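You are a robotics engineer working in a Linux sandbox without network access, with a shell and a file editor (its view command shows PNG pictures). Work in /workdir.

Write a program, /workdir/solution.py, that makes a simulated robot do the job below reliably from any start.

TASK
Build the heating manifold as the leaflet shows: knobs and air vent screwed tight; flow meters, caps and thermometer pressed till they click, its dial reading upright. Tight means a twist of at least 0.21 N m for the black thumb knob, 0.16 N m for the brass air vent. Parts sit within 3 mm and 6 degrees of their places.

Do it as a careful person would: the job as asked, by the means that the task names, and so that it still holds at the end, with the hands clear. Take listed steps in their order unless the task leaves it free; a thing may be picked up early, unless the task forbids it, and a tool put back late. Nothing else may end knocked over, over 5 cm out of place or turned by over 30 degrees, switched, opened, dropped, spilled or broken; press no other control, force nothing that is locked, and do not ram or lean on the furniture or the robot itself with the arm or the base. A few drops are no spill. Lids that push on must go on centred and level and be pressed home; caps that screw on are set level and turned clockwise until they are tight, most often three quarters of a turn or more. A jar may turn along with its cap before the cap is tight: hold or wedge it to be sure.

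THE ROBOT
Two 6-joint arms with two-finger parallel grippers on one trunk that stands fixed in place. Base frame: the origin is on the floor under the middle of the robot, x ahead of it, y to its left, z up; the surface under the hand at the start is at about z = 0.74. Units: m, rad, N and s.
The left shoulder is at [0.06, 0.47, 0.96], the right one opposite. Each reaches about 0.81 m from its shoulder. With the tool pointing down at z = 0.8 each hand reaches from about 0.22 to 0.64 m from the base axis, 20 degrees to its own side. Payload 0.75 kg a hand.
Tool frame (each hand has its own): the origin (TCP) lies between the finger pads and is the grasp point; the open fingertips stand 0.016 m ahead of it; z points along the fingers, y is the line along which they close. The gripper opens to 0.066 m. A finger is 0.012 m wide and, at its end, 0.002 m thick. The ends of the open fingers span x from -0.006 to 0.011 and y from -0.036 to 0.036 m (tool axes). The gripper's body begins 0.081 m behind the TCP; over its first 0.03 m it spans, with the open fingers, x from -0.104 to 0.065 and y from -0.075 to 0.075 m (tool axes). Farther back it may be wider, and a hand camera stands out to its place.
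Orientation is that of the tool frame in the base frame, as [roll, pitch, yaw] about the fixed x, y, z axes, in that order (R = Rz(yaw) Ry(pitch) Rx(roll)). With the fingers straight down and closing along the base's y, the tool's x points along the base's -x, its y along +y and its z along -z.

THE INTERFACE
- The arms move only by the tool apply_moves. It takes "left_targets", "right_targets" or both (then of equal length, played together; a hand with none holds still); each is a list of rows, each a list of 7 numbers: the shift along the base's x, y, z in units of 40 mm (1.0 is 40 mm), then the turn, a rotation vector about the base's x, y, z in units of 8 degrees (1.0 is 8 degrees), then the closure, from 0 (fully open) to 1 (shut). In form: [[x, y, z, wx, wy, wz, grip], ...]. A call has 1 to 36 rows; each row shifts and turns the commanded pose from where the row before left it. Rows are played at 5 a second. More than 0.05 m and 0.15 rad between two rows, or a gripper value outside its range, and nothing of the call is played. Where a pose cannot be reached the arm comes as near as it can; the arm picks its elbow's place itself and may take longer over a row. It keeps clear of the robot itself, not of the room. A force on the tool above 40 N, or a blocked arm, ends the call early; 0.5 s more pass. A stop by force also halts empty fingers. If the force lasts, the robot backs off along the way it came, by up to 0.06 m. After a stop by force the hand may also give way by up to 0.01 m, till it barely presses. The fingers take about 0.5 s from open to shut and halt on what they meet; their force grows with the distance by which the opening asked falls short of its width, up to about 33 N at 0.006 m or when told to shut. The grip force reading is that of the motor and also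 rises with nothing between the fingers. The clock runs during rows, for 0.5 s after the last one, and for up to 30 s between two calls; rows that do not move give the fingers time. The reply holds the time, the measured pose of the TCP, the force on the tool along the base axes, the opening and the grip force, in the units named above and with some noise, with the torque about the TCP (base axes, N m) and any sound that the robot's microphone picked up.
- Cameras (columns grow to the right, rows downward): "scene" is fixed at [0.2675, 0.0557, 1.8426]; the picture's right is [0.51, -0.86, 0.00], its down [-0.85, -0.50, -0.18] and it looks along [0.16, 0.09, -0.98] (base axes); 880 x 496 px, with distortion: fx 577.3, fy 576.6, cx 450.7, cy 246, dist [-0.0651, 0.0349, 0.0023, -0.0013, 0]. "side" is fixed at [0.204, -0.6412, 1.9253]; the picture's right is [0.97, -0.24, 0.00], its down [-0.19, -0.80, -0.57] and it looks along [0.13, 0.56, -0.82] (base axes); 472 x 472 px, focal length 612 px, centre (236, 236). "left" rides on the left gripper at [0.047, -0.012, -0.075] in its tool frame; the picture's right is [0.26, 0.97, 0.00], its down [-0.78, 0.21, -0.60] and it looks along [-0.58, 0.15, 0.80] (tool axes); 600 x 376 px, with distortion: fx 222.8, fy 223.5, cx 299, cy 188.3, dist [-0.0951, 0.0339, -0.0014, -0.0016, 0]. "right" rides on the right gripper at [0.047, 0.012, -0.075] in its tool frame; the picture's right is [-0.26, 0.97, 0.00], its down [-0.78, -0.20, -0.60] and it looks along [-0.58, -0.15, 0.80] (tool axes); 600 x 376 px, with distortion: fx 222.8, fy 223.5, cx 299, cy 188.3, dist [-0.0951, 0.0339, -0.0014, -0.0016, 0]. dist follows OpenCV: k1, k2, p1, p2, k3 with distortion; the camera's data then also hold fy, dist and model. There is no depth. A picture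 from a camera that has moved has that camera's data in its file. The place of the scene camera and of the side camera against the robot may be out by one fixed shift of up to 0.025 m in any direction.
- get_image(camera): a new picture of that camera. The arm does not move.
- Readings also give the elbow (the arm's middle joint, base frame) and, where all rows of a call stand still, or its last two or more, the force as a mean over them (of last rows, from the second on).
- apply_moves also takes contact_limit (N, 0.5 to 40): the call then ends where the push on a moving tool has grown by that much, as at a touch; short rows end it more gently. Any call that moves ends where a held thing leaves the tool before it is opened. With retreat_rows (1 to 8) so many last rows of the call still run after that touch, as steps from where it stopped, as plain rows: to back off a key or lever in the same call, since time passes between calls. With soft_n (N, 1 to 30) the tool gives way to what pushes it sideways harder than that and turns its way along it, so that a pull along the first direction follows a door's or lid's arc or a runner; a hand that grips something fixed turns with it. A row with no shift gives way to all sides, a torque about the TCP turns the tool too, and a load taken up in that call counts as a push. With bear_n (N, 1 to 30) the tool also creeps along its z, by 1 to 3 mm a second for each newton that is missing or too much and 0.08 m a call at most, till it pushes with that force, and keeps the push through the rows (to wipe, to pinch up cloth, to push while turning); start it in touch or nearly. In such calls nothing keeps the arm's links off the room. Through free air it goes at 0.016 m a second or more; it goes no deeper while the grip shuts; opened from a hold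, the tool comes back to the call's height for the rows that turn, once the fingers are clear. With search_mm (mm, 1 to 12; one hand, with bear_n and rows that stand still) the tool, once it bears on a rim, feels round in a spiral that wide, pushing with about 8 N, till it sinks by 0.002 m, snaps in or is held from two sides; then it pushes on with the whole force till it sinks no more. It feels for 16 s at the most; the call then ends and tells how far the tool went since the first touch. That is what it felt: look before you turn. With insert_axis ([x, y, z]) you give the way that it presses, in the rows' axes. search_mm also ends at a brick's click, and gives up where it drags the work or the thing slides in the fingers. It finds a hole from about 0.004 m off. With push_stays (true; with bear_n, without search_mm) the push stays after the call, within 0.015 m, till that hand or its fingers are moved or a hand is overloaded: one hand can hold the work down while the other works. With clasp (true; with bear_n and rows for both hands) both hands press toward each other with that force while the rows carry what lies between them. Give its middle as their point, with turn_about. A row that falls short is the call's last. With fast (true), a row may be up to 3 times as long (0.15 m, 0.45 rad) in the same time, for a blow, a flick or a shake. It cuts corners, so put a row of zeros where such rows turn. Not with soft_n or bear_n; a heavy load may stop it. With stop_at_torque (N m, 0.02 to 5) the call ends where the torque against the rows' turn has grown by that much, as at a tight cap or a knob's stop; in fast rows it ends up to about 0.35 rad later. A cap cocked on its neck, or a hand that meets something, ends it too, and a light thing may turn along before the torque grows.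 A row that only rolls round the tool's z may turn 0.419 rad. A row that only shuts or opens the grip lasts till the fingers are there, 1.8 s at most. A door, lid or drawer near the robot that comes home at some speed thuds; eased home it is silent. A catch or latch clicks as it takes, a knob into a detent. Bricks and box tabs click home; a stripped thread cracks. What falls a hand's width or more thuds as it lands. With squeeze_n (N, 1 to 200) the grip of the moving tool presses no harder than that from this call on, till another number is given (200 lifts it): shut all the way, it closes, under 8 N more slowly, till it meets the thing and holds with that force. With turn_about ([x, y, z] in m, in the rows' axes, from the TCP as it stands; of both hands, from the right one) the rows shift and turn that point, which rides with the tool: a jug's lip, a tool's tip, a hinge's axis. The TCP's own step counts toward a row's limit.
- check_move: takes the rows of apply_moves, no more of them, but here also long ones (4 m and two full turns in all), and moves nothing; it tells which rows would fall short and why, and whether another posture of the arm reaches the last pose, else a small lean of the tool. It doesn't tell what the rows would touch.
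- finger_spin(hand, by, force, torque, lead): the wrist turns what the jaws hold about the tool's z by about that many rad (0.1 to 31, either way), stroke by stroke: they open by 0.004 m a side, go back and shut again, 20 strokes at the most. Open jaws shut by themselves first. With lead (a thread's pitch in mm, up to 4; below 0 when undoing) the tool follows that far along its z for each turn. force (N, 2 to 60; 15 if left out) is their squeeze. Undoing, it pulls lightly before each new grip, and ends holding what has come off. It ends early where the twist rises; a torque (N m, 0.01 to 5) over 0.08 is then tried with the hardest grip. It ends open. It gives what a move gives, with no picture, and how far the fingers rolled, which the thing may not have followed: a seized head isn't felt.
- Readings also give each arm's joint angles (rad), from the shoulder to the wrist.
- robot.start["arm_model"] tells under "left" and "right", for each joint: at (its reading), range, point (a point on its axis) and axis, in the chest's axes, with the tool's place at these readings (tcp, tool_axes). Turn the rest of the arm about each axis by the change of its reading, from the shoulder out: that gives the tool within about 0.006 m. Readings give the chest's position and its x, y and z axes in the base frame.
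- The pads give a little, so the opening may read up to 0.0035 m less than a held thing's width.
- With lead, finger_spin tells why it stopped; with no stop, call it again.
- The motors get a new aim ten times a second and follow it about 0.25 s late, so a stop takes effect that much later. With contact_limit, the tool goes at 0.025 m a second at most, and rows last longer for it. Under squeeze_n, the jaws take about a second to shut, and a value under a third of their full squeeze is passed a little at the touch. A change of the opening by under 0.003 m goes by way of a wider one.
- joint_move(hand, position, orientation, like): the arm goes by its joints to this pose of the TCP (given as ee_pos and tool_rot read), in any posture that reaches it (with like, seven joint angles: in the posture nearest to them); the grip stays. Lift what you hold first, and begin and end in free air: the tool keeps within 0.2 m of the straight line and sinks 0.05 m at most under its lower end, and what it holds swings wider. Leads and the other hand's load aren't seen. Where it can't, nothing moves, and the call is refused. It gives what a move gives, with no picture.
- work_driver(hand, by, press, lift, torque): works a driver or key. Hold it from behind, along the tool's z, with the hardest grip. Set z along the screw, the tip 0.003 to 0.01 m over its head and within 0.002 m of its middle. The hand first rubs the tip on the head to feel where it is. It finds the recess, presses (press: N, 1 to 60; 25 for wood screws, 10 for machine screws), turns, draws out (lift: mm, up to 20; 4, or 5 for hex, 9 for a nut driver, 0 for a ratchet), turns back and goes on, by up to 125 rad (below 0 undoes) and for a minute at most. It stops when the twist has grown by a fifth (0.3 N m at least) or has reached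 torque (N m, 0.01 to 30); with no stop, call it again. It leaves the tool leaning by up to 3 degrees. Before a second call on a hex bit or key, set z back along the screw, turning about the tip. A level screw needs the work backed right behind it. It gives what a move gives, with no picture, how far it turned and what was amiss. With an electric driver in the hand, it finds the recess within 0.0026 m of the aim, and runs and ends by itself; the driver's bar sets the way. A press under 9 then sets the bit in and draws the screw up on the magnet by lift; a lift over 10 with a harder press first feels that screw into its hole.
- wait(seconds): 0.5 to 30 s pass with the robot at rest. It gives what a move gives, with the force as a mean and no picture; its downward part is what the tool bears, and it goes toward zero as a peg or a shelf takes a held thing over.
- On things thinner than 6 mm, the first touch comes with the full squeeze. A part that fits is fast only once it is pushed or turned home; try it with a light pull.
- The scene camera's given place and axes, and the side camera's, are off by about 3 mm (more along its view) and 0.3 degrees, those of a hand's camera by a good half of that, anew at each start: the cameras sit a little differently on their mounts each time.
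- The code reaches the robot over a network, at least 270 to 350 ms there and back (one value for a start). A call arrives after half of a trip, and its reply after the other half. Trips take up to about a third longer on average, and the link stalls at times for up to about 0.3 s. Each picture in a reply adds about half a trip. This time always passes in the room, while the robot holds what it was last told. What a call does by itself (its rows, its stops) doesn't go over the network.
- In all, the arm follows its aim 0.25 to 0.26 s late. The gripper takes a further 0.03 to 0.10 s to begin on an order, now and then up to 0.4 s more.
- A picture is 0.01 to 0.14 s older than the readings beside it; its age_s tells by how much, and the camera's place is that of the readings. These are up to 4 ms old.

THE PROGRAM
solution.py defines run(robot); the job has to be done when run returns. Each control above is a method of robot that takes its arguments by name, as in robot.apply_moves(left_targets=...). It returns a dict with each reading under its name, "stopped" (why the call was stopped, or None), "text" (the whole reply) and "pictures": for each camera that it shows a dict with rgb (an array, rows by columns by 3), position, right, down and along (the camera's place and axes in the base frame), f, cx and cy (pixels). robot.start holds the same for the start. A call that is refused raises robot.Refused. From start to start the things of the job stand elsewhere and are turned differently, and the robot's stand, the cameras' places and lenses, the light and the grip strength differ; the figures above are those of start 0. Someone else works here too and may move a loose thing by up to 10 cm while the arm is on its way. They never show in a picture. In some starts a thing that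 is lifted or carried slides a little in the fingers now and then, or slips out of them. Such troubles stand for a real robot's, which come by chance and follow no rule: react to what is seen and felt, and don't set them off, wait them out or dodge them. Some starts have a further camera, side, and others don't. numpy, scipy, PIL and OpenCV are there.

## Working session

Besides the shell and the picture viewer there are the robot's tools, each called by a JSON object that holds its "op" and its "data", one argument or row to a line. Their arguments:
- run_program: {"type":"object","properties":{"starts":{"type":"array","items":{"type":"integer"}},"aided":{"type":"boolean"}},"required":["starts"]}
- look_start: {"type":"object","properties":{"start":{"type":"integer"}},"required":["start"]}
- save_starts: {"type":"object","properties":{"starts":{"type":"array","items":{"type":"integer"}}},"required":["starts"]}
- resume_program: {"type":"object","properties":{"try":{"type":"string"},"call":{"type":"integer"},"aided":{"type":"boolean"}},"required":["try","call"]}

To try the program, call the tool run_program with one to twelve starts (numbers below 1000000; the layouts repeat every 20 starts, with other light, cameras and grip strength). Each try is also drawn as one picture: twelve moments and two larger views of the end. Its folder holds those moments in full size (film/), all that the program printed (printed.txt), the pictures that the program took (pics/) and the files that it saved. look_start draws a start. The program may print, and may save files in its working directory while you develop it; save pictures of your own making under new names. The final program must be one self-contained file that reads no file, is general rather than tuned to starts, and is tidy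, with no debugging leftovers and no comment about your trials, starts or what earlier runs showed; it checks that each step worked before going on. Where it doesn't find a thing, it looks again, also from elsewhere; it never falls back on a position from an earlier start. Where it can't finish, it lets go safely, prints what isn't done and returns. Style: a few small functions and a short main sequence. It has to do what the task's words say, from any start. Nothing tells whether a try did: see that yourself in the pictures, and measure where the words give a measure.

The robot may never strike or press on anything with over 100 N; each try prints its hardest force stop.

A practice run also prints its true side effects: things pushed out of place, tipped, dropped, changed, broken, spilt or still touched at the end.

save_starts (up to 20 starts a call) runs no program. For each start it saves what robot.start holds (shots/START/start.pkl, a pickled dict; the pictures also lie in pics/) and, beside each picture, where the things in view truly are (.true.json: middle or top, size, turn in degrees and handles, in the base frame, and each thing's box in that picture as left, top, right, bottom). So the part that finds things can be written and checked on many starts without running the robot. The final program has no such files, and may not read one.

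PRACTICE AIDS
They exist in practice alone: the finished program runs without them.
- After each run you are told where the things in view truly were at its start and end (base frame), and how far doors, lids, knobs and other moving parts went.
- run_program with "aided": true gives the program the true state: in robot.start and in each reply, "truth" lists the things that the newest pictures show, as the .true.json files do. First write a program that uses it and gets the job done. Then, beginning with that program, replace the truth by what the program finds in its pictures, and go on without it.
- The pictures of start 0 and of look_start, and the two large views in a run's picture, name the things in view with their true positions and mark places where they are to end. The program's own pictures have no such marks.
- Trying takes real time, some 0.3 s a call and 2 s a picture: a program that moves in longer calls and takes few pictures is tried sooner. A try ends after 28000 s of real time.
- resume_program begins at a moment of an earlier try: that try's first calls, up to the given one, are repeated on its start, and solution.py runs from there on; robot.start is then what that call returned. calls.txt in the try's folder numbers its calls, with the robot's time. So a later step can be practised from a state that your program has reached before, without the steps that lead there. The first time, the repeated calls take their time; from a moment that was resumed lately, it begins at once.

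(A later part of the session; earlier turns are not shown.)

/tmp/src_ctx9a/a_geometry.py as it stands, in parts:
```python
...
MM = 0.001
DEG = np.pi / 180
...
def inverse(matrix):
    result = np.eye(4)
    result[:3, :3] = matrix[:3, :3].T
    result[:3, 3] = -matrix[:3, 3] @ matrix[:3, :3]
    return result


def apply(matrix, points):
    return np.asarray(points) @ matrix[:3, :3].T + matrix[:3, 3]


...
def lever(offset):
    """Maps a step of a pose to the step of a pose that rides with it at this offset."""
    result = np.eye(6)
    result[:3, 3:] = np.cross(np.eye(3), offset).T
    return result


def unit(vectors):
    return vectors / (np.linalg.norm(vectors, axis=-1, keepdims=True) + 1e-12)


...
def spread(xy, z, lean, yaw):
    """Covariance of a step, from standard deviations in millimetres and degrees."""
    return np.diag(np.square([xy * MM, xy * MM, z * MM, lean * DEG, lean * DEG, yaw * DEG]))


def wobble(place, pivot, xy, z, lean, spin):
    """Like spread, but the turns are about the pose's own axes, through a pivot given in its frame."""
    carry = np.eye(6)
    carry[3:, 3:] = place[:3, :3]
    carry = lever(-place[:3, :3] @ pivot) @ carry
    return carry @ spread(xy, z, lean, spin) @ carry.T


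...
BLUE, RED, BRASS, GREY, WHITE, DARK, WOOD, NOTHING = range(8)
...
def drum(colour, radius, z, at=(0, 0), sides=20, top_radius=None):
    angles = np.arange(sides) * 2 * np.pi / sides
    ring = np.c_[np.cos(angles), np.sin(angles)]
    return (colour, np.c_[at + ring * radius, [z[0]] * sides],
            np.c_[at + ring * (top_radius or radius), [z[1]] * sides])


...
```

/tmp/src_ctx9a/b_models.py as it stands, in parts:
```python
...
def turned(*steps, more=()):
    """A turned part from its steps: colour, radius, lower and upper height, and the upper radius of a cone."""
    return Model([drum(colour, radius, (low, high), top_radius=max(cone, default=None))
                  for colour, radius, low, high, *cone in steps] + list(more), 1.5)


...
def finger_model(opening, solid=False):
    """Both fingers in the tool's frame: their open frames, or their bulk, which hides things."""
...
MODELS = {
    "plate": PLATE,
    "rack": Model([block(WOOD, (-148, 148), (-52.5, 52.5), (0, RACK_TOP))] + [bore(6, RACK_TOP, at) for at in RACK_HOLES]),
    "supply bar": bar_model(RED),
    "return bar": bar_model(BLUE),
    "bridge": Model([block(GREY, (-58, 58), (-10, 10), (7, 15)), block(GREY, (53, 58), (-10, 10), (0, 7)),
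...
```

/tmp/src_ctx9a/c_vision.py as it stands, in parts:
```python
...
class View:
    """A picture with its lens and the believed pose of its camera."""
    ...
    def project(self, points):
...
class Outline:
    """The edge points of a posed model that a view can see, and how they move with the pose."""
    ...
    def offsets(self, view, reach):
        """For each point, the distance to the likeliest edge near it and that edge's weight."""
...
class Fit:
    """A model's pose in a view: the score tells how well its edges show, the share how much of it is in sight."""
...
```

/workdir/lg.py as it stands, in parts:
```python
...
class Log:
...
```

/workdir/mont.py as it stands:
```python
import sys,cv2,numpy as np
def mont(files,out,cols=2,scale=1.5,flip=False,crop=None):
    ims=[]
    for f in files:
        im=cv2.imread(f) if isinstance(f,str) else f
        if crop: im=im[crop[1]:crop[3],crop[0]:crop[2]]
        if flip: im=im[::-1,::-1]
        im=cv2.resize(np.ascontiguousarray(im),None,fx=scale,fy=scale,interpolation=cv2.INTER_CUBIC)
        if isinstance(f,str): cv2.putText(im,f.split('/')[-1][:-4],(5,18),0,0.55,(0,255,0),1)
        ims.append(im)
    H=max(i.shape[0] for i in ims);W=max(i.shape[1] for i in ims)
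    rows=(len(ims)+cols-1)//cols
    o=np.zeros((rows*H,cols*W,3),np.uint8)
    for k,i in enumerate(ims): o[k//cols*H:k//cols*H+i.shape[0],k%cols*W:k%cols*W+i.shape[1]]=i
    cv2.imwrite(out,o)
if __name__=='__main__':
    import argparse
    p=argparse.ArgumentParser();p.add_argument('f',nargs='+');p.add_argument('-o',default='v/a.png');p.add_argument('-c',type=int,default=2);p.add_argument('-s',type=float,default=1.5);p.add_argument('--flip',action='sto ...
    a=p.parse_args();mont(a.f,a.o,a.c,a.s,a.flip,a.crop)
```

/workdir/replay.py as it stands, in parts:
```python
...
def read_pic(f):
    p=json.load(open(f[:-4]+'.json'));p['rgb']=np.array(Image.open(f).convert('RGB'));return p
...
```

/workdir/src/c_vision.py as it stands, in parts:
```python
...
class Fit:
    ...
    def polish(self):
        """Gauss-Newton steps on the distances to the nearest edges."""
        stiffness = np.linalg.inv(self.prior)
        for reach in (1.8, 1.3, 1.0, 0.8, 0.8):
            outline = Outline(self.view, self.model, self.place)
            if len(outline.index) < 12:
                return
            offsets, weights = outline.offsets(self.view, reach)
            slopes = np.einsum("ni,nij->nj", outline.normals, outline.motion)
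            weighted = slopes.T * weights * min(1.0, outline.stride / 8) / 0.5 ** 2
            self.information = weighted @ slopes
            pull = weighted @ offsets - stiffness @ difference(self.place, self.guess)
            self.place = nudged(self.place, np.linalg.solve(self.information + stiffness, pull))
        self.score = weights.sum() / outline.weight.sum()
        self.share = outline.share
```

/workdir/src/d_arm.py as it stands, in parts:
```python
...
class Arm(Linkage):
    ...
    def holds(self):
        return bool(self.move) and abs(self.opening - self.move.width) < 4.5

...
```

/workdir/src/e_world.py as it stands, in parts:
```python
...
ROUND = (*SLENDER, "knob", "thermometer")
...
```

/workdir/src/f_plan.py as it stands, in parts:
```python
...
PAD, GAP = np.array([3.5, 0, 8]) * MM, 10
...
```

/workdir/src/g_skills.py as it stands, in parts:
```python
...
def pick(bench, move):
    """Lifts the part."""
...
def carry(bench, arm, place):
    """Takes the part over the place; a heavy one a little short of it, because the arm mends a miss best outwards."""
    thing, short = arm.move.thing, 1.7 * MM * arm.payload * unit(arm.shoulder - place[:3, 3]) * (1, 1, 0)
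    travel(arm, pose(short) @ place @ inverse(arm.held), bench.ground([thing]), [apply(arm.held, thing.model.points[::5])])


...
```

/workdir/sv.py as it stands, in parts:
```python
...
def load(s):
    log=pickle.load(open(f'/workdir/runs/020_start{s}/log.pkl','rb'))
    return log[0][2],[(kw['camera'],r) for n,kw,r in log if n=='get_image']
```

View /workdir/v/a.png

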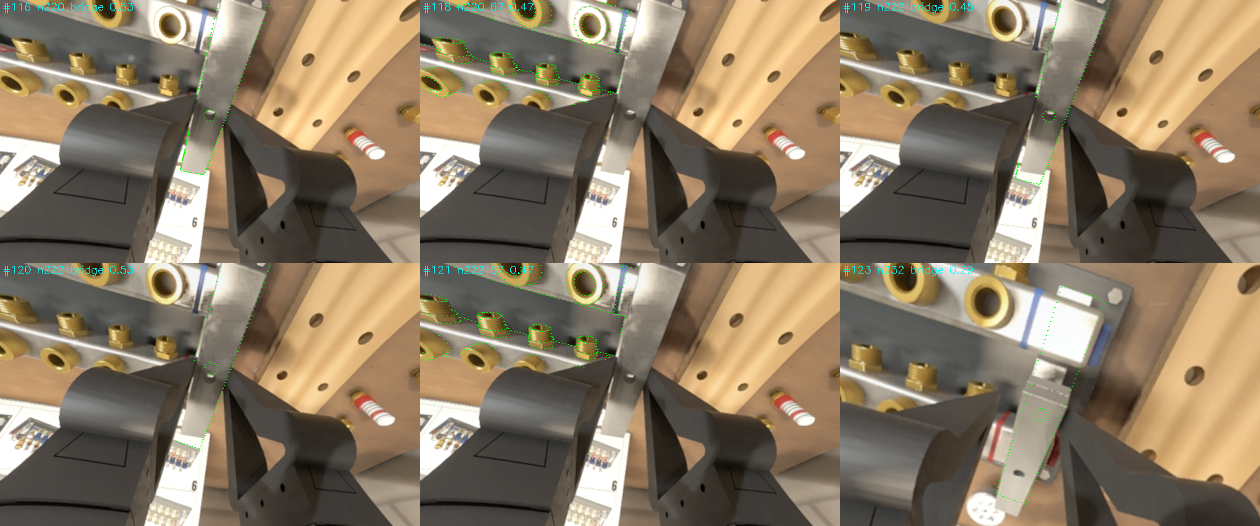

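```bash
cd /workdir && cat > holds.py <<'E'
# collects every carry's check_hold pictures -> holds.pkl ; prints carries where the truth moved against the camera
import sys;sys.argv=sys.argv[:1]
exec(open('/workdir/rs.py').read())
import re
NAMES={'supply bar':'supply','return bar':'return','bridge':'bridge','knob':'knob','flow meter':'flow','insert':'insert','cap':'cap','vent':'xx','thermometer':'xx'}
OUT=[]
for d in sorted(glob.glob('runs/02[5-9]_start*')+glob.glob('runs/03*_start*')):
    if not os.path.exists(d+'/log.pkl'): continue
    L=Log(d);C={c[0]:c[3] for c in L.calls};lines=open(d+'/log.txt').read().split('\n');stack={};carry=None;last=None
    plate=L.surveys[0]['known'][0][1][:2,3] if L.surveys else None
    if plate is None: continue
    t0=[t for c in L.calls[:40] for t in c[3].get('truth',[])]
    for l in lines:
        m=re.match(r' *(\d+) +\d+ ( *)(\S+)(.*)',l)
        if not m: continue
        dep=len(m[2])//2;w=m[3]
        if w=='shut' and stack.get(dep-1)=='pick': carry=dict(run=d,n=int(m[1]),shots=[],presses=[]);OUT.append(carry)
        elif w=='let_go' or w=='TROUBLE': carry=None
        elif w=='lower' and carry is not None: carry['presses'].append((int(m[1]),float(m[4].split('->')[0].split()[-1])))
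        if not w.startswith('fit#'): stack[dep]=w;continue
        i=int(w[4:]);e=L.events[i]
        if carry is None or not isinstance(e['kind'],str) or e['n']==last: continue
        last=e['n'];carry['kind']=e['kind'];mid=apply(e['place'],MODELS[e['kind']].middle)
        T=[t for t in C[e['n']].get('truth',[]) if NAMES[e['kind']] in t['name']]
        T=min(T,key=lambda t:np.linalg.norm(t['centre']-mid),default=None)
        carry['shots'].append(dict(i=i,n=e['n'],ctx=stack.get(dep-1),truth=T if T and np.linalg.norm(T['centre']-mid)<.06 else None,e=e,far=L.events[i+1],file=L.files[e['n']]))
OUT=[c for c in OUT if c['shots']]
pickle.dump(OUT,open('holds.pkl','wb'));print(len(OUT),sum(len(c['shots']) for c in OUT))
E
python3 holds.py; cat > /tmp/a.py <<'E'
import sys;sys.argv=sys.argv[:1]
exec(open('/workdir/rs.py').read())
H=pickle.load(open('holds.pkl','rb'))
off=collections.defaultdict(list)
for c in H:
    s=c['shots'][0]
    if s['truth'] and c['kind'] in('cap','knob','insert'): off[c['run']].append(s['truth']['centre']-apply(s['e']['place'],MODELS[c['kind']].middle))
off={k:np.median(v,0) for k,v in off.items()}
for c in H:
    if c['run'] not in off or len(c['shots'])<2: continue
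    S=c['shots'][:3];M=MODELS[c['kind']];rows=[]
    P=[inverse(s['e']['camera'])@(s['far'] if s['far']['score']>s['e']['score']+.08 else s['e'])['place'] for s in S]
    tr=[apply(inverse(s['e']['camera']),s['truth']['centre']-off[c['run']]) if s['truth'] else None for s in S]
    big=False
    for k in range(1,len(S)):
        d=np.linalg.norm(P[k][:3,3]-P[0][:3,3])*1000;a=np.degrees(np.arccos(np.clip(P[k][:3,2]@P[0][:3,2],-1,1)))
        t=np.linalg.norm(tr[k]-tr[0])*1000 if tr[k] is not None and tr[0] is not None else -1
        pred=np.degrees(np.arccos(np.clip((S[k]['e']['camera']@P[0])[2,2],-1,1)))
        rows.append('#%d %.2f/%.2f d%.1f a%.0f T%.1f tilt %.0f/%s'%(S[k]['i'],S[k]['e']['score'],S[k]['far']['score'],d,a,t,pred,S[k]['truth'] and S[k]['truth']['tilt']))
        big|=d>3.5 or a>7 or t>6
    if big: print(c['run'][5:].replace('start',''),c['kind'][:6],'%.2f'%S[0]['e']['score'],' | '.join(rows))
E
python3 - < /tmp/a.py
```

```text
504 1443
026_160 flow m 0.50 #243 0.47/0.52 d0.8 a1 T1.6 tilt 0/2 | #246 0.51/0.49 d3.8 a2 T1.0 tilt 2/2
026_160 insert 0.72 #295 0.62/0.58 d1.0 a1 T3.1 tilt 0/2 | #298 0.62/0.61 d4.0 a3 T3.0 tilt 2/4
026_161 flow m 0.41 #309 0.45/0.46 d1.7 a1 T2.2 tilt 0/5 | #312 0.38/0.39 d4.7 a6 T2.3 tilt 2/3
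026_161 insert 0.62 #368 0.51/0.51 d0.6 a1 T1.7 tilt 1/1 | #371 0.43/0.47 d3.8 a4 T1.3 tilt 2/3
026_161 insert 0.61 #400 0.64/0.66 d2.9 a2 T2.5 tilt 2/2 | #403 0.60/0.51 d4.4 a2 T2.6 tilt 1/2
026_161 insert 0.49 #424 0.52/0.58 d3.8 a7 T2.2 tilt 0/2 | #427 0.46/0.51 d1.5 a3 T1.6 tilt 7/6
026_165 insert 0.66 #317 0.56/0.45 d2.3 a4 T1.2 tilt 0/1 | #320 0.59/0.49 d4.8 a4 T1.1 tilt 3/3
026_165 cap 0.63 #409 0.64/0.63 d0.5 a1 T6.0 tilt 0/2 | #412 0.64/0.64 d0.5 a1 T5.9 tilt 0/2
026_167 bridge 0.70 #119 0.59/0.62 d2.4 a1 T1.3 tilt 0/179 | #122 0.60/0.60 d4.3 a3 T1.6 tilt 2/178
026_168 vent 0.59 #173 0.52/0.53 d3.8 a4 T-1.0 tilt 0/None | #176 0.50/0.50 d5.6 a6 T-1.0 tilt 4/None
026_168 flow m 0.44 #213 0.51/0.52 d4.3 a1 T-1.0 tilt 1/None | #216 0.52/0.52 d5.1 a2 T-1.0 tilt 2/None
026_168 flow m 0.51 #239 0.45/0.34 d4.1 a4 T2.8 tilt 0/1 | #242 0.47/0.42 d1.4 a1 T2.2 tilt 5/6
026_170 flow m 0.57 #272 0.53/0.54 d1.5 a2 T6.5 tilt 0/0 | #275 0.52/0.52 d1.5 a0 T6.8 tilt 0/0
026_170 flow m 0.47 #288 0.48/0.48 d2.9 a2 T7.3 tilt 1/1 | #291 0.48/0.47 d2.1 a0 T7.4 tilt 2/1
026_170 insert 0.61 #369 0.57/0.61 d3.9 a3 T3.4 tilt 1/1 | #372 0.57/0.56 d4.4 a3 T2.4 tilt 1/1
026_170 insert 0.64 #381 0.60/0.54 d1.0 a2 T6.5 tilt 0/2 | #384 0.61/0.47 d0.7 a2 T6.9 tilt 3/4
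026_178 supply 0.59 #50 0.56/0.56 d0.1 a0 T15.3 tilt 3/3
026_178 supply 0.47 #63 0.47/0.47 d0.4 a1 T17.5 tilt 3/3
026_178 supply 0.49 #76 0.45/0.43 d0.3 a0 T17.7 tilt 4/4
026_178 supply 0.46 #89 0.48/0.48 d0.3 a1 T17.2 tilt 4/4
026_178 supply 0.51 #102 0.46/0.46 d3.2 a4 T15.4 tilt 4/5
026_178 supply 0.47 #115 0.47/0.47 d2.8 a2 T19.6 tilt 3/2
026_178 supply 0.63 #144 0.60/0.61 d0.2 a0 T11.0 tilt 4/5
027_182 cap 0.61 #32 0.59/0.63 d8.1 a12 T-1.0 tilt 92/None
027_184 cap 0.57 #100 0.69/0.40 d5.8 a9 T1.8 tilt 2/2
027_186 bridge 0.41 #142 0.38/0.68 d9.0 a10 T7.3 tilt 89/78
027_194 cap 0.49 #112 0.63/0.62 d1.3 a8 T2.8 tilt 100/93
027_194 insert 0.43 #132 0.51/0.53 d4.3 a4 T5.0 tilt 3/10
027_194 cap 0.54 #155 0.60/0.53 d7.2 a12 T2.9 tilt 2/2
029_202 insert 0.55 #311 0.50/0.38 d3.0 a2 T2.1 tilt 0/4 | #314 0.52/0.53 d3.7 a2 T1.4 tilt 2/6
029_202 insert 0.65 #347 0.49/0.50 d1.1 a2 T1.1 tilt 0/2 | #350 0.47/0.53 d5.2 a4 T1.1 tilt 2/3
029_202 thermo 0.64 #399 0.63/0.63 d4.5 a1 T-1.0 tilt 0/None | #402 0.58/0.58 d4.0 a1 T-1.0 tilt 2/None
029_203 flow m 0.51 #326 0.58/0.54 d1.1 a1 T6.0 tilt 0/2 | #329 0.57/0.57 d1.0 a1 T5.5 tilt 1/3
029_203 insert 0.66 #372 0.60/0.64 d1.2 a1 T3.8 tilt 0/2 | #375 0.60/0.61 d4.6 a4 T4.7 tilt 1/3
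029_204 flow m 0.65 #230 0.50/0.52 d1.8 a1 T0.9 tilt 0/2 | #233 0.48/0.48 d3.9 a5 T1.2 tilt 1/2
029_212 insert 0.65 #290 0.53/0.42 d3.4 a4 T1.4 tilt 1/2 | #293 0.53/0.48 d4.7 a3 T1.7 tilt 4/1
029_212 insert 0.71 #405 0.63/0.63 d4.1 a7 T2.2 tilt 1/1 | #408 0.64/0.62 d1.2 a2 T1.7 tilt 8/8
029_215 bridge 0.72 #116 0.53/0.47 d4.0 a2 T2.8 tilt 0/2 | #119 0.45/0.53 d11.4 a13 T2.7 tilt 2/3
029_215 bridge 0.72 #169 0.51/0.55 d0.6 a2 T2.2 tilt 0/0 | #172 0.44/0.45 d4.2 a5 T3.2 tilt 0/1
029_215 insert 0.63 #371 0.55/0.58 d3.6 a3 T3.1 tilt 1/1 | #374 0.54/0.45 d3.4 a4 T2.7 tilt 3/1
029_216 insert 0.73 #341 0.62/0.44 d4.1 a9 T2.8 tilt 1/3 | #344 0.49/0.44 d12.5 a9 T4.3 tilt 8/11
```

```bash
cd /workdir && cat > t_hold.py <<'E'
# python3 t_hold.py variant... : replays the logged carries through variants of check_hold
import sys
exec(open('/workdir/rs.py').read())
H=[c for c in pickle.load(open('holds.pkl','rb')) if len(c['shots'])>=3 and c['shots'][1]['ctx']=='offer' and c['shots'][2]['ctx']=='offer']
def viewof(s):
    e=s['e'];return View(read_pic(s['file']),e['camera'],[(finger_model(e['occ'][0][0][1],True),e['occ'][0][1])]),e['occ'][0][1]
def cov(*v): return np.diag(np.square(np.r_[np.array(v[:3])*MM,np.array(v[3:])*DEG]))
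def step(view,tool,model,held,P,Q,wt):
    carry=lever(tool[:3,:3]@(held[:3,3]-PAD))@np.kron(np.eye(2),tool[:3,:3]);P=P+Q
    fit=Fit(view,model,tool@held,carry@P@carry.T)
    return fit,np.linalg.inv(np.linalg.inv(P)+wt*carry.T@fit.information@carry),carry
V={'old':(cov(2,.7,2,2,4,2),None,0),'none':(cov(2,.7,2,.1,.1,.1),cov(*[.01]*6),100),
   'a':(cov(2,.7,2,2,4,2),cov(.3,.2,.3,.4,.6,.4),1),'b':(cov(1.5,.7,1.5,1.5,1.5,1.5),cov(.3,.2,.3,.4,.6,.4),1),
   'c':(cov(1.5,.7,1.5,1,1,1),cov(.2,.1,.2,.2,.3,.2),1),'d':(cov(1.5,.7,1.5,1.5,2,1.5),cov(.15,.1,.15,.2,.3,.2),.3)}
if __name__=='__main__':
  R={v:collections.defaultdict(list) for v in A}
  for c in H:
    if not any(s['truth'] for s in c['shots'][:3]): continue
    model=MODELS[c['kind']];VW=[viewof(s) for s in c['shots'][:3]]
    for v in A:
        P,Q,wt=V[v];held=inverse(VW[0][1])@c['shots'][0]['e']['guess'];first=None
        for k,(view,tool) in enumerate(VW):
            fit,P2,_=step(view,tool,model,held,P,Q*(k>0) if Q is not None else 0,wt);held=inverse(tool)@fit.place
            if Q is not None: P=P2
            first=held if first is None else first
        t=c['shots'][2]['truth']
        if t and t['tilt']<30: R[v][c['kind']].append((np.degrees(np.arccos(np.clip(fit.place[2,2],-1,1)))-t['tilt'],np.linalg.norm((tool[:3,:3]@(held[:3,3]-first[:3,3]))[:2])*1000,fit.score))
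  for v in A:
    print(v,' | '.join('%s %d: %.1f %.1f(%.1f) %.2f'%(k[:6],len(r),np.sqrt(np.mean(np.square(r)[:,0])),np.mean(np.array(r)[:,1]),np.max(np.array(r)[:,1]),np.mean(np.array(r)[:,2])) for k,r in sorted(R[v].items())))
E
(time python3 t_hold.py old none a > /tmp/o1.txt 2>&1 &) ; time python3 t_hold.py b c d > /tmp/o2.txt 2>&1; sleep 5; cat /tmp/o1.txt /tmp/o2.txt
```

```text
old bridge 32: 1.7 0.6(2.2) 0.62 | cap 35: 0.8 0.8(2.5) 0.55 | flow m 47: 1.6 0.7(3.8) 0.53 | insert 49: 3.4 1.8(12.4) 0.56 | knob 29: 0.6 0.3(0.7) 0.61 | return 16: 0.6 0.2(0.4) 0.50 | supply 16: 0.9 0.3(1.1) 0.44
none bridge 32: 0.6 0.0(0.0) 0.58 | cap 35: 0.7 0.0(0.0) 0.45 | flow m 47: 1.4 0.0(0.0) 0.49 | insert 49: 0.7 0.0(0.0) 0.50 | knob 29: 0.7 0.0(0.0) 0.58 | return 16: 0.6 0.0(0.0) 0.46 | supply 16: 3.6 0.0(0.0) 0.39
a bridge 32: 1.2 0.3(1.0) 0.63 | cap 35: 0.8 0.6(1.6) 0.54 | flow m 47: 1.4 0.4(1.5) 0.53 | insert 49: 2.5 0.4(1.6) 0.55 | knob 29: 0.7 0.2(0.4) 0.60 | return 16: 0.6 0.2(0.4) 0.50 | supply 16: 0.8 0.3(1.1) 0.44
b bridge 32: 1.1 0.3(1.0) 0.63 | cap 35: 0.8 0.6(1.6) 0.54 | flow m 47: 1.3 0.3(0.9) 0.53 | insert 49: 2.3 0.4(1.6) 0.55 | knob 29: 0.7 0.2(0.4) 0.60 | return 16: 0.6 0.2(0.4) 0.50 | supply 16: 1.7 0.5(3.5) 0.42
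c bridge 32: 0.9 0.3(0.8) 0.62 | cap 35: 0.8 0.5(1.3) 0.53 | flow m 47: 1.3 0.3(0.9) 0.53 | insert 49: 1.6 0.2(0.7) 0.54 | knob 29: 0.6 0.2(0.3) 0.60 | return 16: 0.6 0.1(0.4) 0.50 | supply 16: 3.1 0.2(0.6) 0.42
d bridge 32: 1.2 0.4(1.3) 0.63 | cap 35: 0.8 0.6(1.7) 0.54 | flow m 47: 1.3 0.3(1.4) 0.53 | insert 49: 2.5 0.6(2.4) 0.56 | knob 29: 0.7 0.2(0.5) 0.60 | return 16: 0.6 0.2(0.4) 0.50 | supply 16: 1.5 0.4(1.7) 0.42
real	0m49.192s
user	0m47.461s
sys	0m0.880s

real	0m52.400s
user	0m51.427s
sys	0m0.667s
```

```bash
cd /workdir && python3 lg.py 029_216 316 317 338 339 314 354; cat > /tmp/a.py <<'E'
import pickle,glob,collections,numpy as np,os
S=collections.defaultdict(collections.Counter)
for d in sorted(glob.glob('runs/02[4-9]*')):
    if not os.path.exists(d+'/log.pkl'): continue
    L=pickle.load(open(d+'/log.pkl','rb'));seen=set()
    for n,name,kw,r in L['calls']:
        if name=='get_image' and kw['camera']=='scene':
            for t in r.get('truth',[]):
                if t.get('tilt',0)>8: seen.add((t['name'],t['tilt'],round(t['centre'][2]*1000),round(t['centre'][0],2),round(t['centre'][1],2)))
    for s in seen: S[s[0]][s[1:3]]+=1
for k,v in S.items(): print(k,sorted(v.items()))
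E
python3 - < /tmp/a.py
```

```text
red-banded supply bar [((20, 798), 1), ((62, 786), 1)]
brass valve insert [((74, 749), 4), ((74, 750), 3), ((74, 762), 1), ((90, 749), 1), ((90, 750), 3), ((180, 751), 1), ((180, 763), 2)]
flow meter [((53, 761), 1), ((95, 750), 13)]
clamp bridge [((24, 799), 1), ((90, 750), 2), ((90, 798), 4), ((164, 763), 1), ((171, 756), 1), ((180, 747), 5)]
black thumb knob [((38, 752), 3), ((90, 754), 5), ((90, 755), 5), ((180, 749), 3), ((180, 761), 1), ((180, 812), 1)]
blue valve cap [((83, 760), 1), ((90, 754), 1), ((90, 755), 3), ((180, 758), 1)]
```

View /workdir/v/a.png

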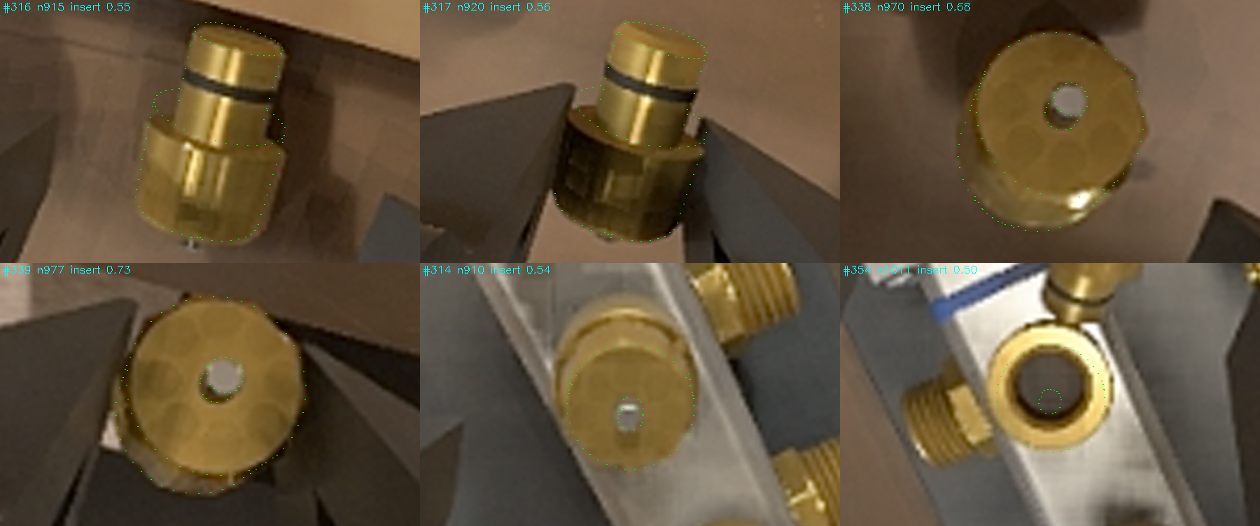

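```bash
cd /workdir && cat > sides.py <<'E'
# close side views of the round parts from all logs -> sides.pkl
import sys;sys.argv=sys.argv[:1]
exec(open('/workdir/rs.py').read())
S=collections.defaultdict(list)
for d in sorted(glob.glob('runs/02[5-9]_start*')+glob.glob('runs/03*_start*')):
    if not os.path.exists(d+'/log.pkl'): continue
    L=Log(d);last=None
    for i,e in enumerate(L.events):
        if e['kind'] in ROUND and e['n']!=last and e['score']>.4 and e['share']>.8 and e['n'] in L.files:
            last=e['n'];sight=apply(inverse(e['place']),e['camera'][:3,3])-MODELS[e['kind']].middle
            if np.linalg.norm(sight)<.16 and np.linalg.norm(e['place'][:2,3]-L.surveys[0]['known'][0][1][:2,3])>.17:
                S[e['kind']].append(dict(run=d,i=i,e=e,file=L.files[e['n']],angle=np.degrees(np.arccos(unit(sight)[2])),dist=np.linalg.norm(sight)))
pickle.dump(dict(S),open('sides.pkl','wb'))
for k,v in S.items(): print(k,len(v),np.histogram([s['angle'] for s in v],[0,20,40,60,80,100,120,180])[0])
E
python3 sides.py; cat > sv.py <<'E'
import sys
exec(open('/workdir/rs.py').read())
S=pickle.load(open('sides.pkl','rb'))
def viewof(s):
    e=s['e'];return View(read_pic(s['file']),e['camera'],[(finger_model(e['occ'][0][0][1],True),e['occ'][0][1])])
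def draw(s,m,place=None,W=420,H=330):
    v=viewof(s);place=Fit(v,m,s['e']['place'],wobble(s['e']['place'],m.middle,1,1,2,0)).place if place is None else place
    o=Outline(v,m,place,900);px=v.project(apply(place,m.corners));c=(px.min(0)+px.max(0))/2;sc=.9*min(W/np.ptp(px[:,0]),H/np.ptp(px[:,1]))
    M=np.array([[sc,0,W/2-sc*c[0]],[0,sc,H/2-sc*c[1]]]);im=cv2.warpAffine((255*(v.picture['rgb']/255.)**.7).astype(np.uint8),M,(W,H),flags=cv2.INTER_CUBIC)
    for p in (o.pixels*sc+M[:,2]).round().astype(int):
        if 0<=min(p) and p[0]<W and p[1]<H: im[p[1]:p[1]+2,p[0]:p[0]+2]=(0,255,0)
    return im[...,::-1].copy()
if __name__=='__main__':
    ims=[]
    for k in A:
        k=k.replace('_',' ');v=sorted(S[k],key=lambda s:abs(s['angle']-80)+300*s['dist']);runs=[];pick=[]
        for s in v:
            if runs.count(s['run'])<1+(k in('thermometer','vent')) and len(pick)<3: runs.append(s['run']);pick.append(s)
        ims+=[draw(s,MODELS[k]) for s in pick]
    mont(ims,'/workdir/v/a.png',3,1)
E
python3 sv.py flow_meter vent knob thermometer
```

```text
cap 329 [ 56 155  69  31   2   4  12]
knob 170 [ 2 61 35 25 39  5  3]
vent 58 [ 6  6 14 25  6  1  0]
flow meter 204 [ 8 78 77 23  6 10  2]
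insert 147 [15 77 26 18  7  4  0]
thermometer 66 [10 24 23  0  0  1  8]
```

View /workdir/v/a.png

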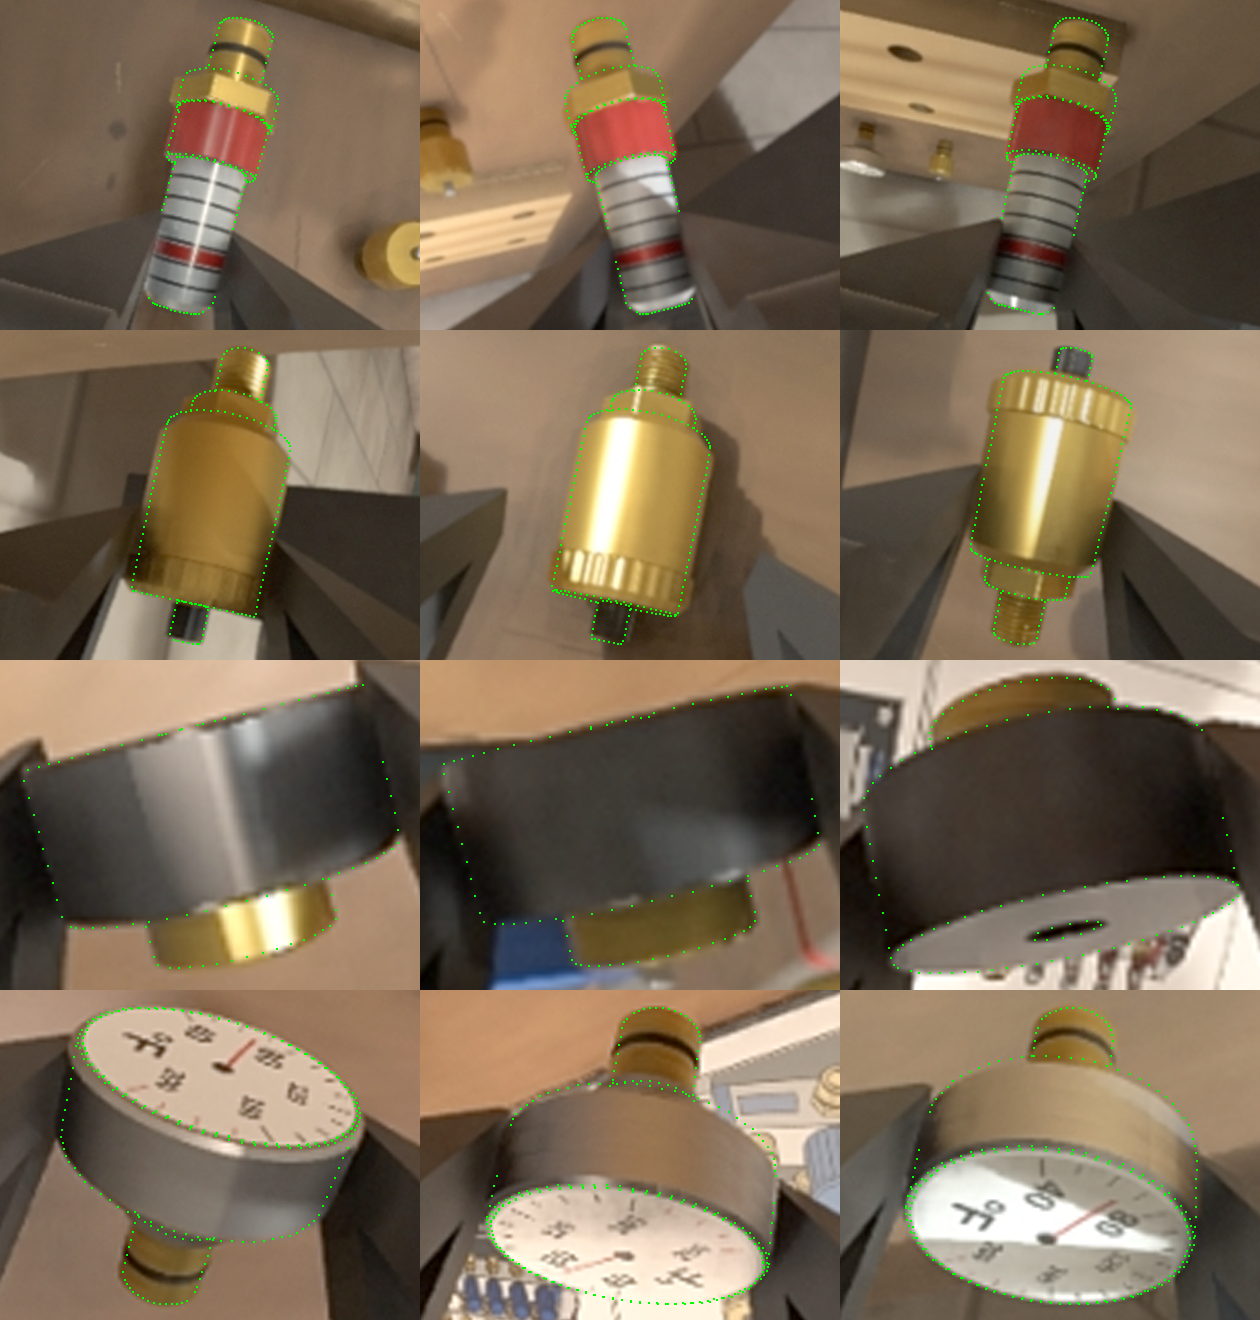

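```bash
cd /workdir && cat > sfit.py <<'E'
# python3 sfit.py kind: Gauss-Newton on a turned part's measures over the close views in sides.pkl
import sys;K=sys.argv[1];sys.argv=sys.argv[:1]
src=open('/workdir/sv.py').read().split("if __name__")[0];exec(src)
D={'insert':(dict(rs=5.6,zs=13,rb=8.75,zb=23.6,rp=1.7,zp=27.5),lambda p:[(BRASS,p['rs'],0,p['zs']),(BRASS,p['rb'],p['zs'],p['zb']),(GREY,p['rp'],p['zb'],p['zp'])]),
 'flow meter':(dict(rs=5.7,zs=13,rh=10.1,zh=18,rr=9.6,zr=28.3,rw=7.75,zw=56.2,zt=58.5,rt=5.6),lambda p:[(BRASS,p['rs'],0,p['zs']),(BRASS,p['rh'],p['zs'],p['zh']),(RED,p['rr'],p['zh'],p['zr']),(WHITE,p['rw'],p['zr'],p['zw']),(WHITE,p['rw'],p['zw'],p['zt'],p['rt'])]),
 'vent':(dict(rs=5.2,zs=12,rh=9.6,zh=18.5,rc=12.5,zc=21,rb=14,zb=49,rk=15,zk=56,rp=3.6,zp=64.5),lambda p:[(BRASS,p['rs'],0,p['zs']),(BRASS,p['rh'],p['zs'],p['zh']),(BRASS,p['rc'],p['zh'],p['zc'],p['rb']),(BRASS,p['rb'],p['zc'],p['zb']),(BRASS,p['rk'],p['zb'],p['zk']),(DARK,p['rp'],p['zk'],p['zp'])]),
 'thermometer':(dict(rs=5.5,zs=13,rn=7.2,zn=21,rb=17.8,zb=32.5,rd=16.6,zd=33.6),lambda p:[(BRASS,p['rs'],0,p['zs']),(GREY,p['rn'],p['zs'],p['zn']),(GREY,p['rb'],p['zn'],p['zb']),(WHITE,p['rd'],p['zb'],p['zd'])])}
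K=K.replace('_',' ');p,make=D[K];names=list(p)
v=[s for s in S[K] if s['angle']>(45 if K!='thermometer' else 25)];v=sorted(v,key=lambda s:-s['e']['score'])[:40];VW=[viewof(s) for s in v];PL=[s['e']['place'] for s in v]
def corners(q): return np.vstack([r for c,ra,lo,hi,*co in make(q) for r in drum(c,ra,(lo,hi),top_radius=max(co,default=None))[1:]])*MM
for it in range(5):
    m=turned(*make(p));c0=corners(p);J=np.array([(corners({**p,k:p[k]+.01})-c0)/.01 for k in names]);Hs=np.eye(len(p))*1.;g=np.zeros(len(p));sc=[]
    Hs[names.index({'insert':'rb','flow meter':'rr','vent':'rb','thermometer':'rb'}[K])]*=300
    for j,view in enumerate(VW):
        f=Fit(view,m,PL[j],wobble(PL[j],m.middle,1,1,3,0));PL[j]=f.place;sc.append(f.score)
        o=Outline(view,m,f.place,900);off,w=o.offsets(view,1.3);P=m.points[o.index]
        d=np.linalg.norm(P[:,None]-c0,axis=2);nn=np.argsort(d,1)[:,:1];a=nn[:,0]
        vert=np.abs(unit(m.spans[o.index])[:,2])>.5
        dP=J[:,a].transpose(1,2,0).copy();dP[vert,2]=0
        Jp=np.einsum('ni,nij,jk,nkl->nl',o.normals,o.motion[:,:,:3],f.place[:3,:3],dP);Jx=np.einsum('ni,nij->nj',o.normals,o.motion)
        w=w*min(1,o.stride/8)*4;Axx=(Jx.T*w)@Jx+np.linalg.inv(spread(3,3,5,5));Apx=(Jp.T*w)@Jx
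        Hs+=(Jp.T*w)@Jp-Apx@np.linalg.solve(Axx,Apx.T);g+=(Jp.T*w)@off-Apx@np.linalg.solve(Axx,(Jx.T*w)@off)
    dp=np.linalg.solve(Hs,g);p={k:p[k]+x for k,x in zip(names,dp)}
    if it in(0,4): print(K,len(v),'%.3f'%np.mean(sc),' '.join('%s %.2f'%x for x in p.items()))
print('old %.3f'%np.mean([Fit(view,MODELS[K],pl,wobble(pl,m.middle,1,1,3,0)).score for view,pl in zip(VW,PL)]),'sd',np.sqrt(np.diag(np.linalg.inv(Hs))).round(2))
mont([draw(v[j],m,PL[j]) for j in (0,7,14)],'/workdir/v/%s.png'%K[:4],3,1)
E
(python3 sfit.py insert; python3 sfit.py vent) > /tmp/o1.txt 2>&1 & python3 sfit.py flow_meter; python3 sfit.py thermometer; wait; cat /tmp/o1.txt; python3 -c "
import cv2,numpy as np
cv2.imwrite('v/a.png',cv2.resize(np.vstack([cv2.imread('v/%s.png'%k) for k in ('inse','vent','ther')]),None,fx=.8,fy=.8))"
```

```text
flow meter 40 0.634 rs 5.72 zs 12.84 rh 10.21 zh 17.78 rr 9.69 zr 28.04 rw 7.76 zw 56.20 zt 58.49 rt 5.61
flow meter 40 0.631 rs 5.77 zs 12.79 rh 10.49 zh 17.53 rr 9.78 zr 27.82 rw 7.80 zw 56.20 zt 58.51 rt 5.74
Traceback (most recent call last):
  File "/workdir/sfit.py", line 15, in <module>
    f=Fit(view,m,PL[j],wobble(PL[j],m.middle,1,1,3,0));PL[j]=f.place;sc.append(f.score)
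  File "<string>", line 426, in __init__
  File "<string>", line 446, in search
  File "numpy/random/_generator.pyx", line 3925, in numpy.random._generator.Generator.multivariate_normal
numpy.linalg.LinAlgError: Matrix is not positive definite
Traceback (most recent call last):
  File "/workdir/sfit.py", line 15, in <module>
    f=Fit(view,m,PL[j],wobble(PL[j],m.middle,1,1,3,0));PL[j]=f.place;sc.append(f.score)
  File "<string>", line 426, in __init__
  File "<string>", line 446, in search
  File "numpy/random/_generator.pyx", line 3925, in numpy.random._generator.Generator.multivariate_normal
numpy.linalg.LinAlgError: Matrix is not positive definiteTraceback (most recent call last):
  File "/workdir/sfit.py", line 25, in <module>
    print('old %.3f'%np.mean([Fit(view,MODELS[K],pl,wobble(pl,m.middle,1,1,3,0)).score for view,pl in zip(VW,PL)]),'sd',np.sqrt(np.diag(np.linalg.inv(Hs))).round(2))
                              ~~~^^^^^^^^^^^^^^^^^^^^^^^^^^^^^^^^^^^^^^^^^^^^^^^
  File "<string>", line 426, in __init__
  File "<string>", line 446, in search
  File "numpy/random/_generator.pyx", line 3925, in numpy.random._generator.Generator.multivariate_normal
    r = gufunc(a, signature=signature)
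    raise LinAlgError("Matrix is not positive definite")
numpy.linalg.LinAlgError: Matrix is not positive definite
Traceback (most recent call last):
  File "/workdir/sfit.py", line 15, in <module>
    f=Fit(view,m,PL[j],wobble(PL[j],m.middle,1,1,3,0));PL[j]=f.place;sc.append(f.score)
  File "<string>", line 426, in __init__
  File "<string>", line 446, in search
  File "numpy/random/_generator.pyx", line 3925, in numpy.random._generator.Generator.multivariate_normal
numpy.linalg.LinAlgError: Matrix is not positive definite
[ WARN:0@0.006] global loadsave.cpp:275 findDecoder imread_('v/inse.png'): can't open/read file: check file path/integrity
[ WARN:0@0.006] global loadsave.cpp:275 findDecoder imread_('v/vent.png'): can't open/read file: check file path/integrity
[ WARN:0@0.006] global loadsave.cpp:275 findDecoder imread_('v/ther.png'): can't open/read file: check file path/integrity
Traceback (most recent call last):
  File "<string>", line 3, in <module>
    cv2.imwrite('v/a.png',cv2.resize(np.vstack([cv2.imread('v/%s.png'%k) for k in ('inse','vent','ther')]),None,fx=.8,fy=.8))
                          ~~~~~~~~~~^^^^^^^^^^^^^^^^^^^^^^^^^^^^^^^^^^^^^^^^^^^^^^^^^^^^^^^^^^^^^^^^^^^^^^^^^^^^^^^^^^^^^^^^
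cv2.error: OpenCV(4.12.0) :-1: error: (-5:Bad argument) in function 'resize'
> Overload resolution failed:
>  - src data type = object is not supported
>  - Expected Ptr<cv::UMat> for argument 'src'
```

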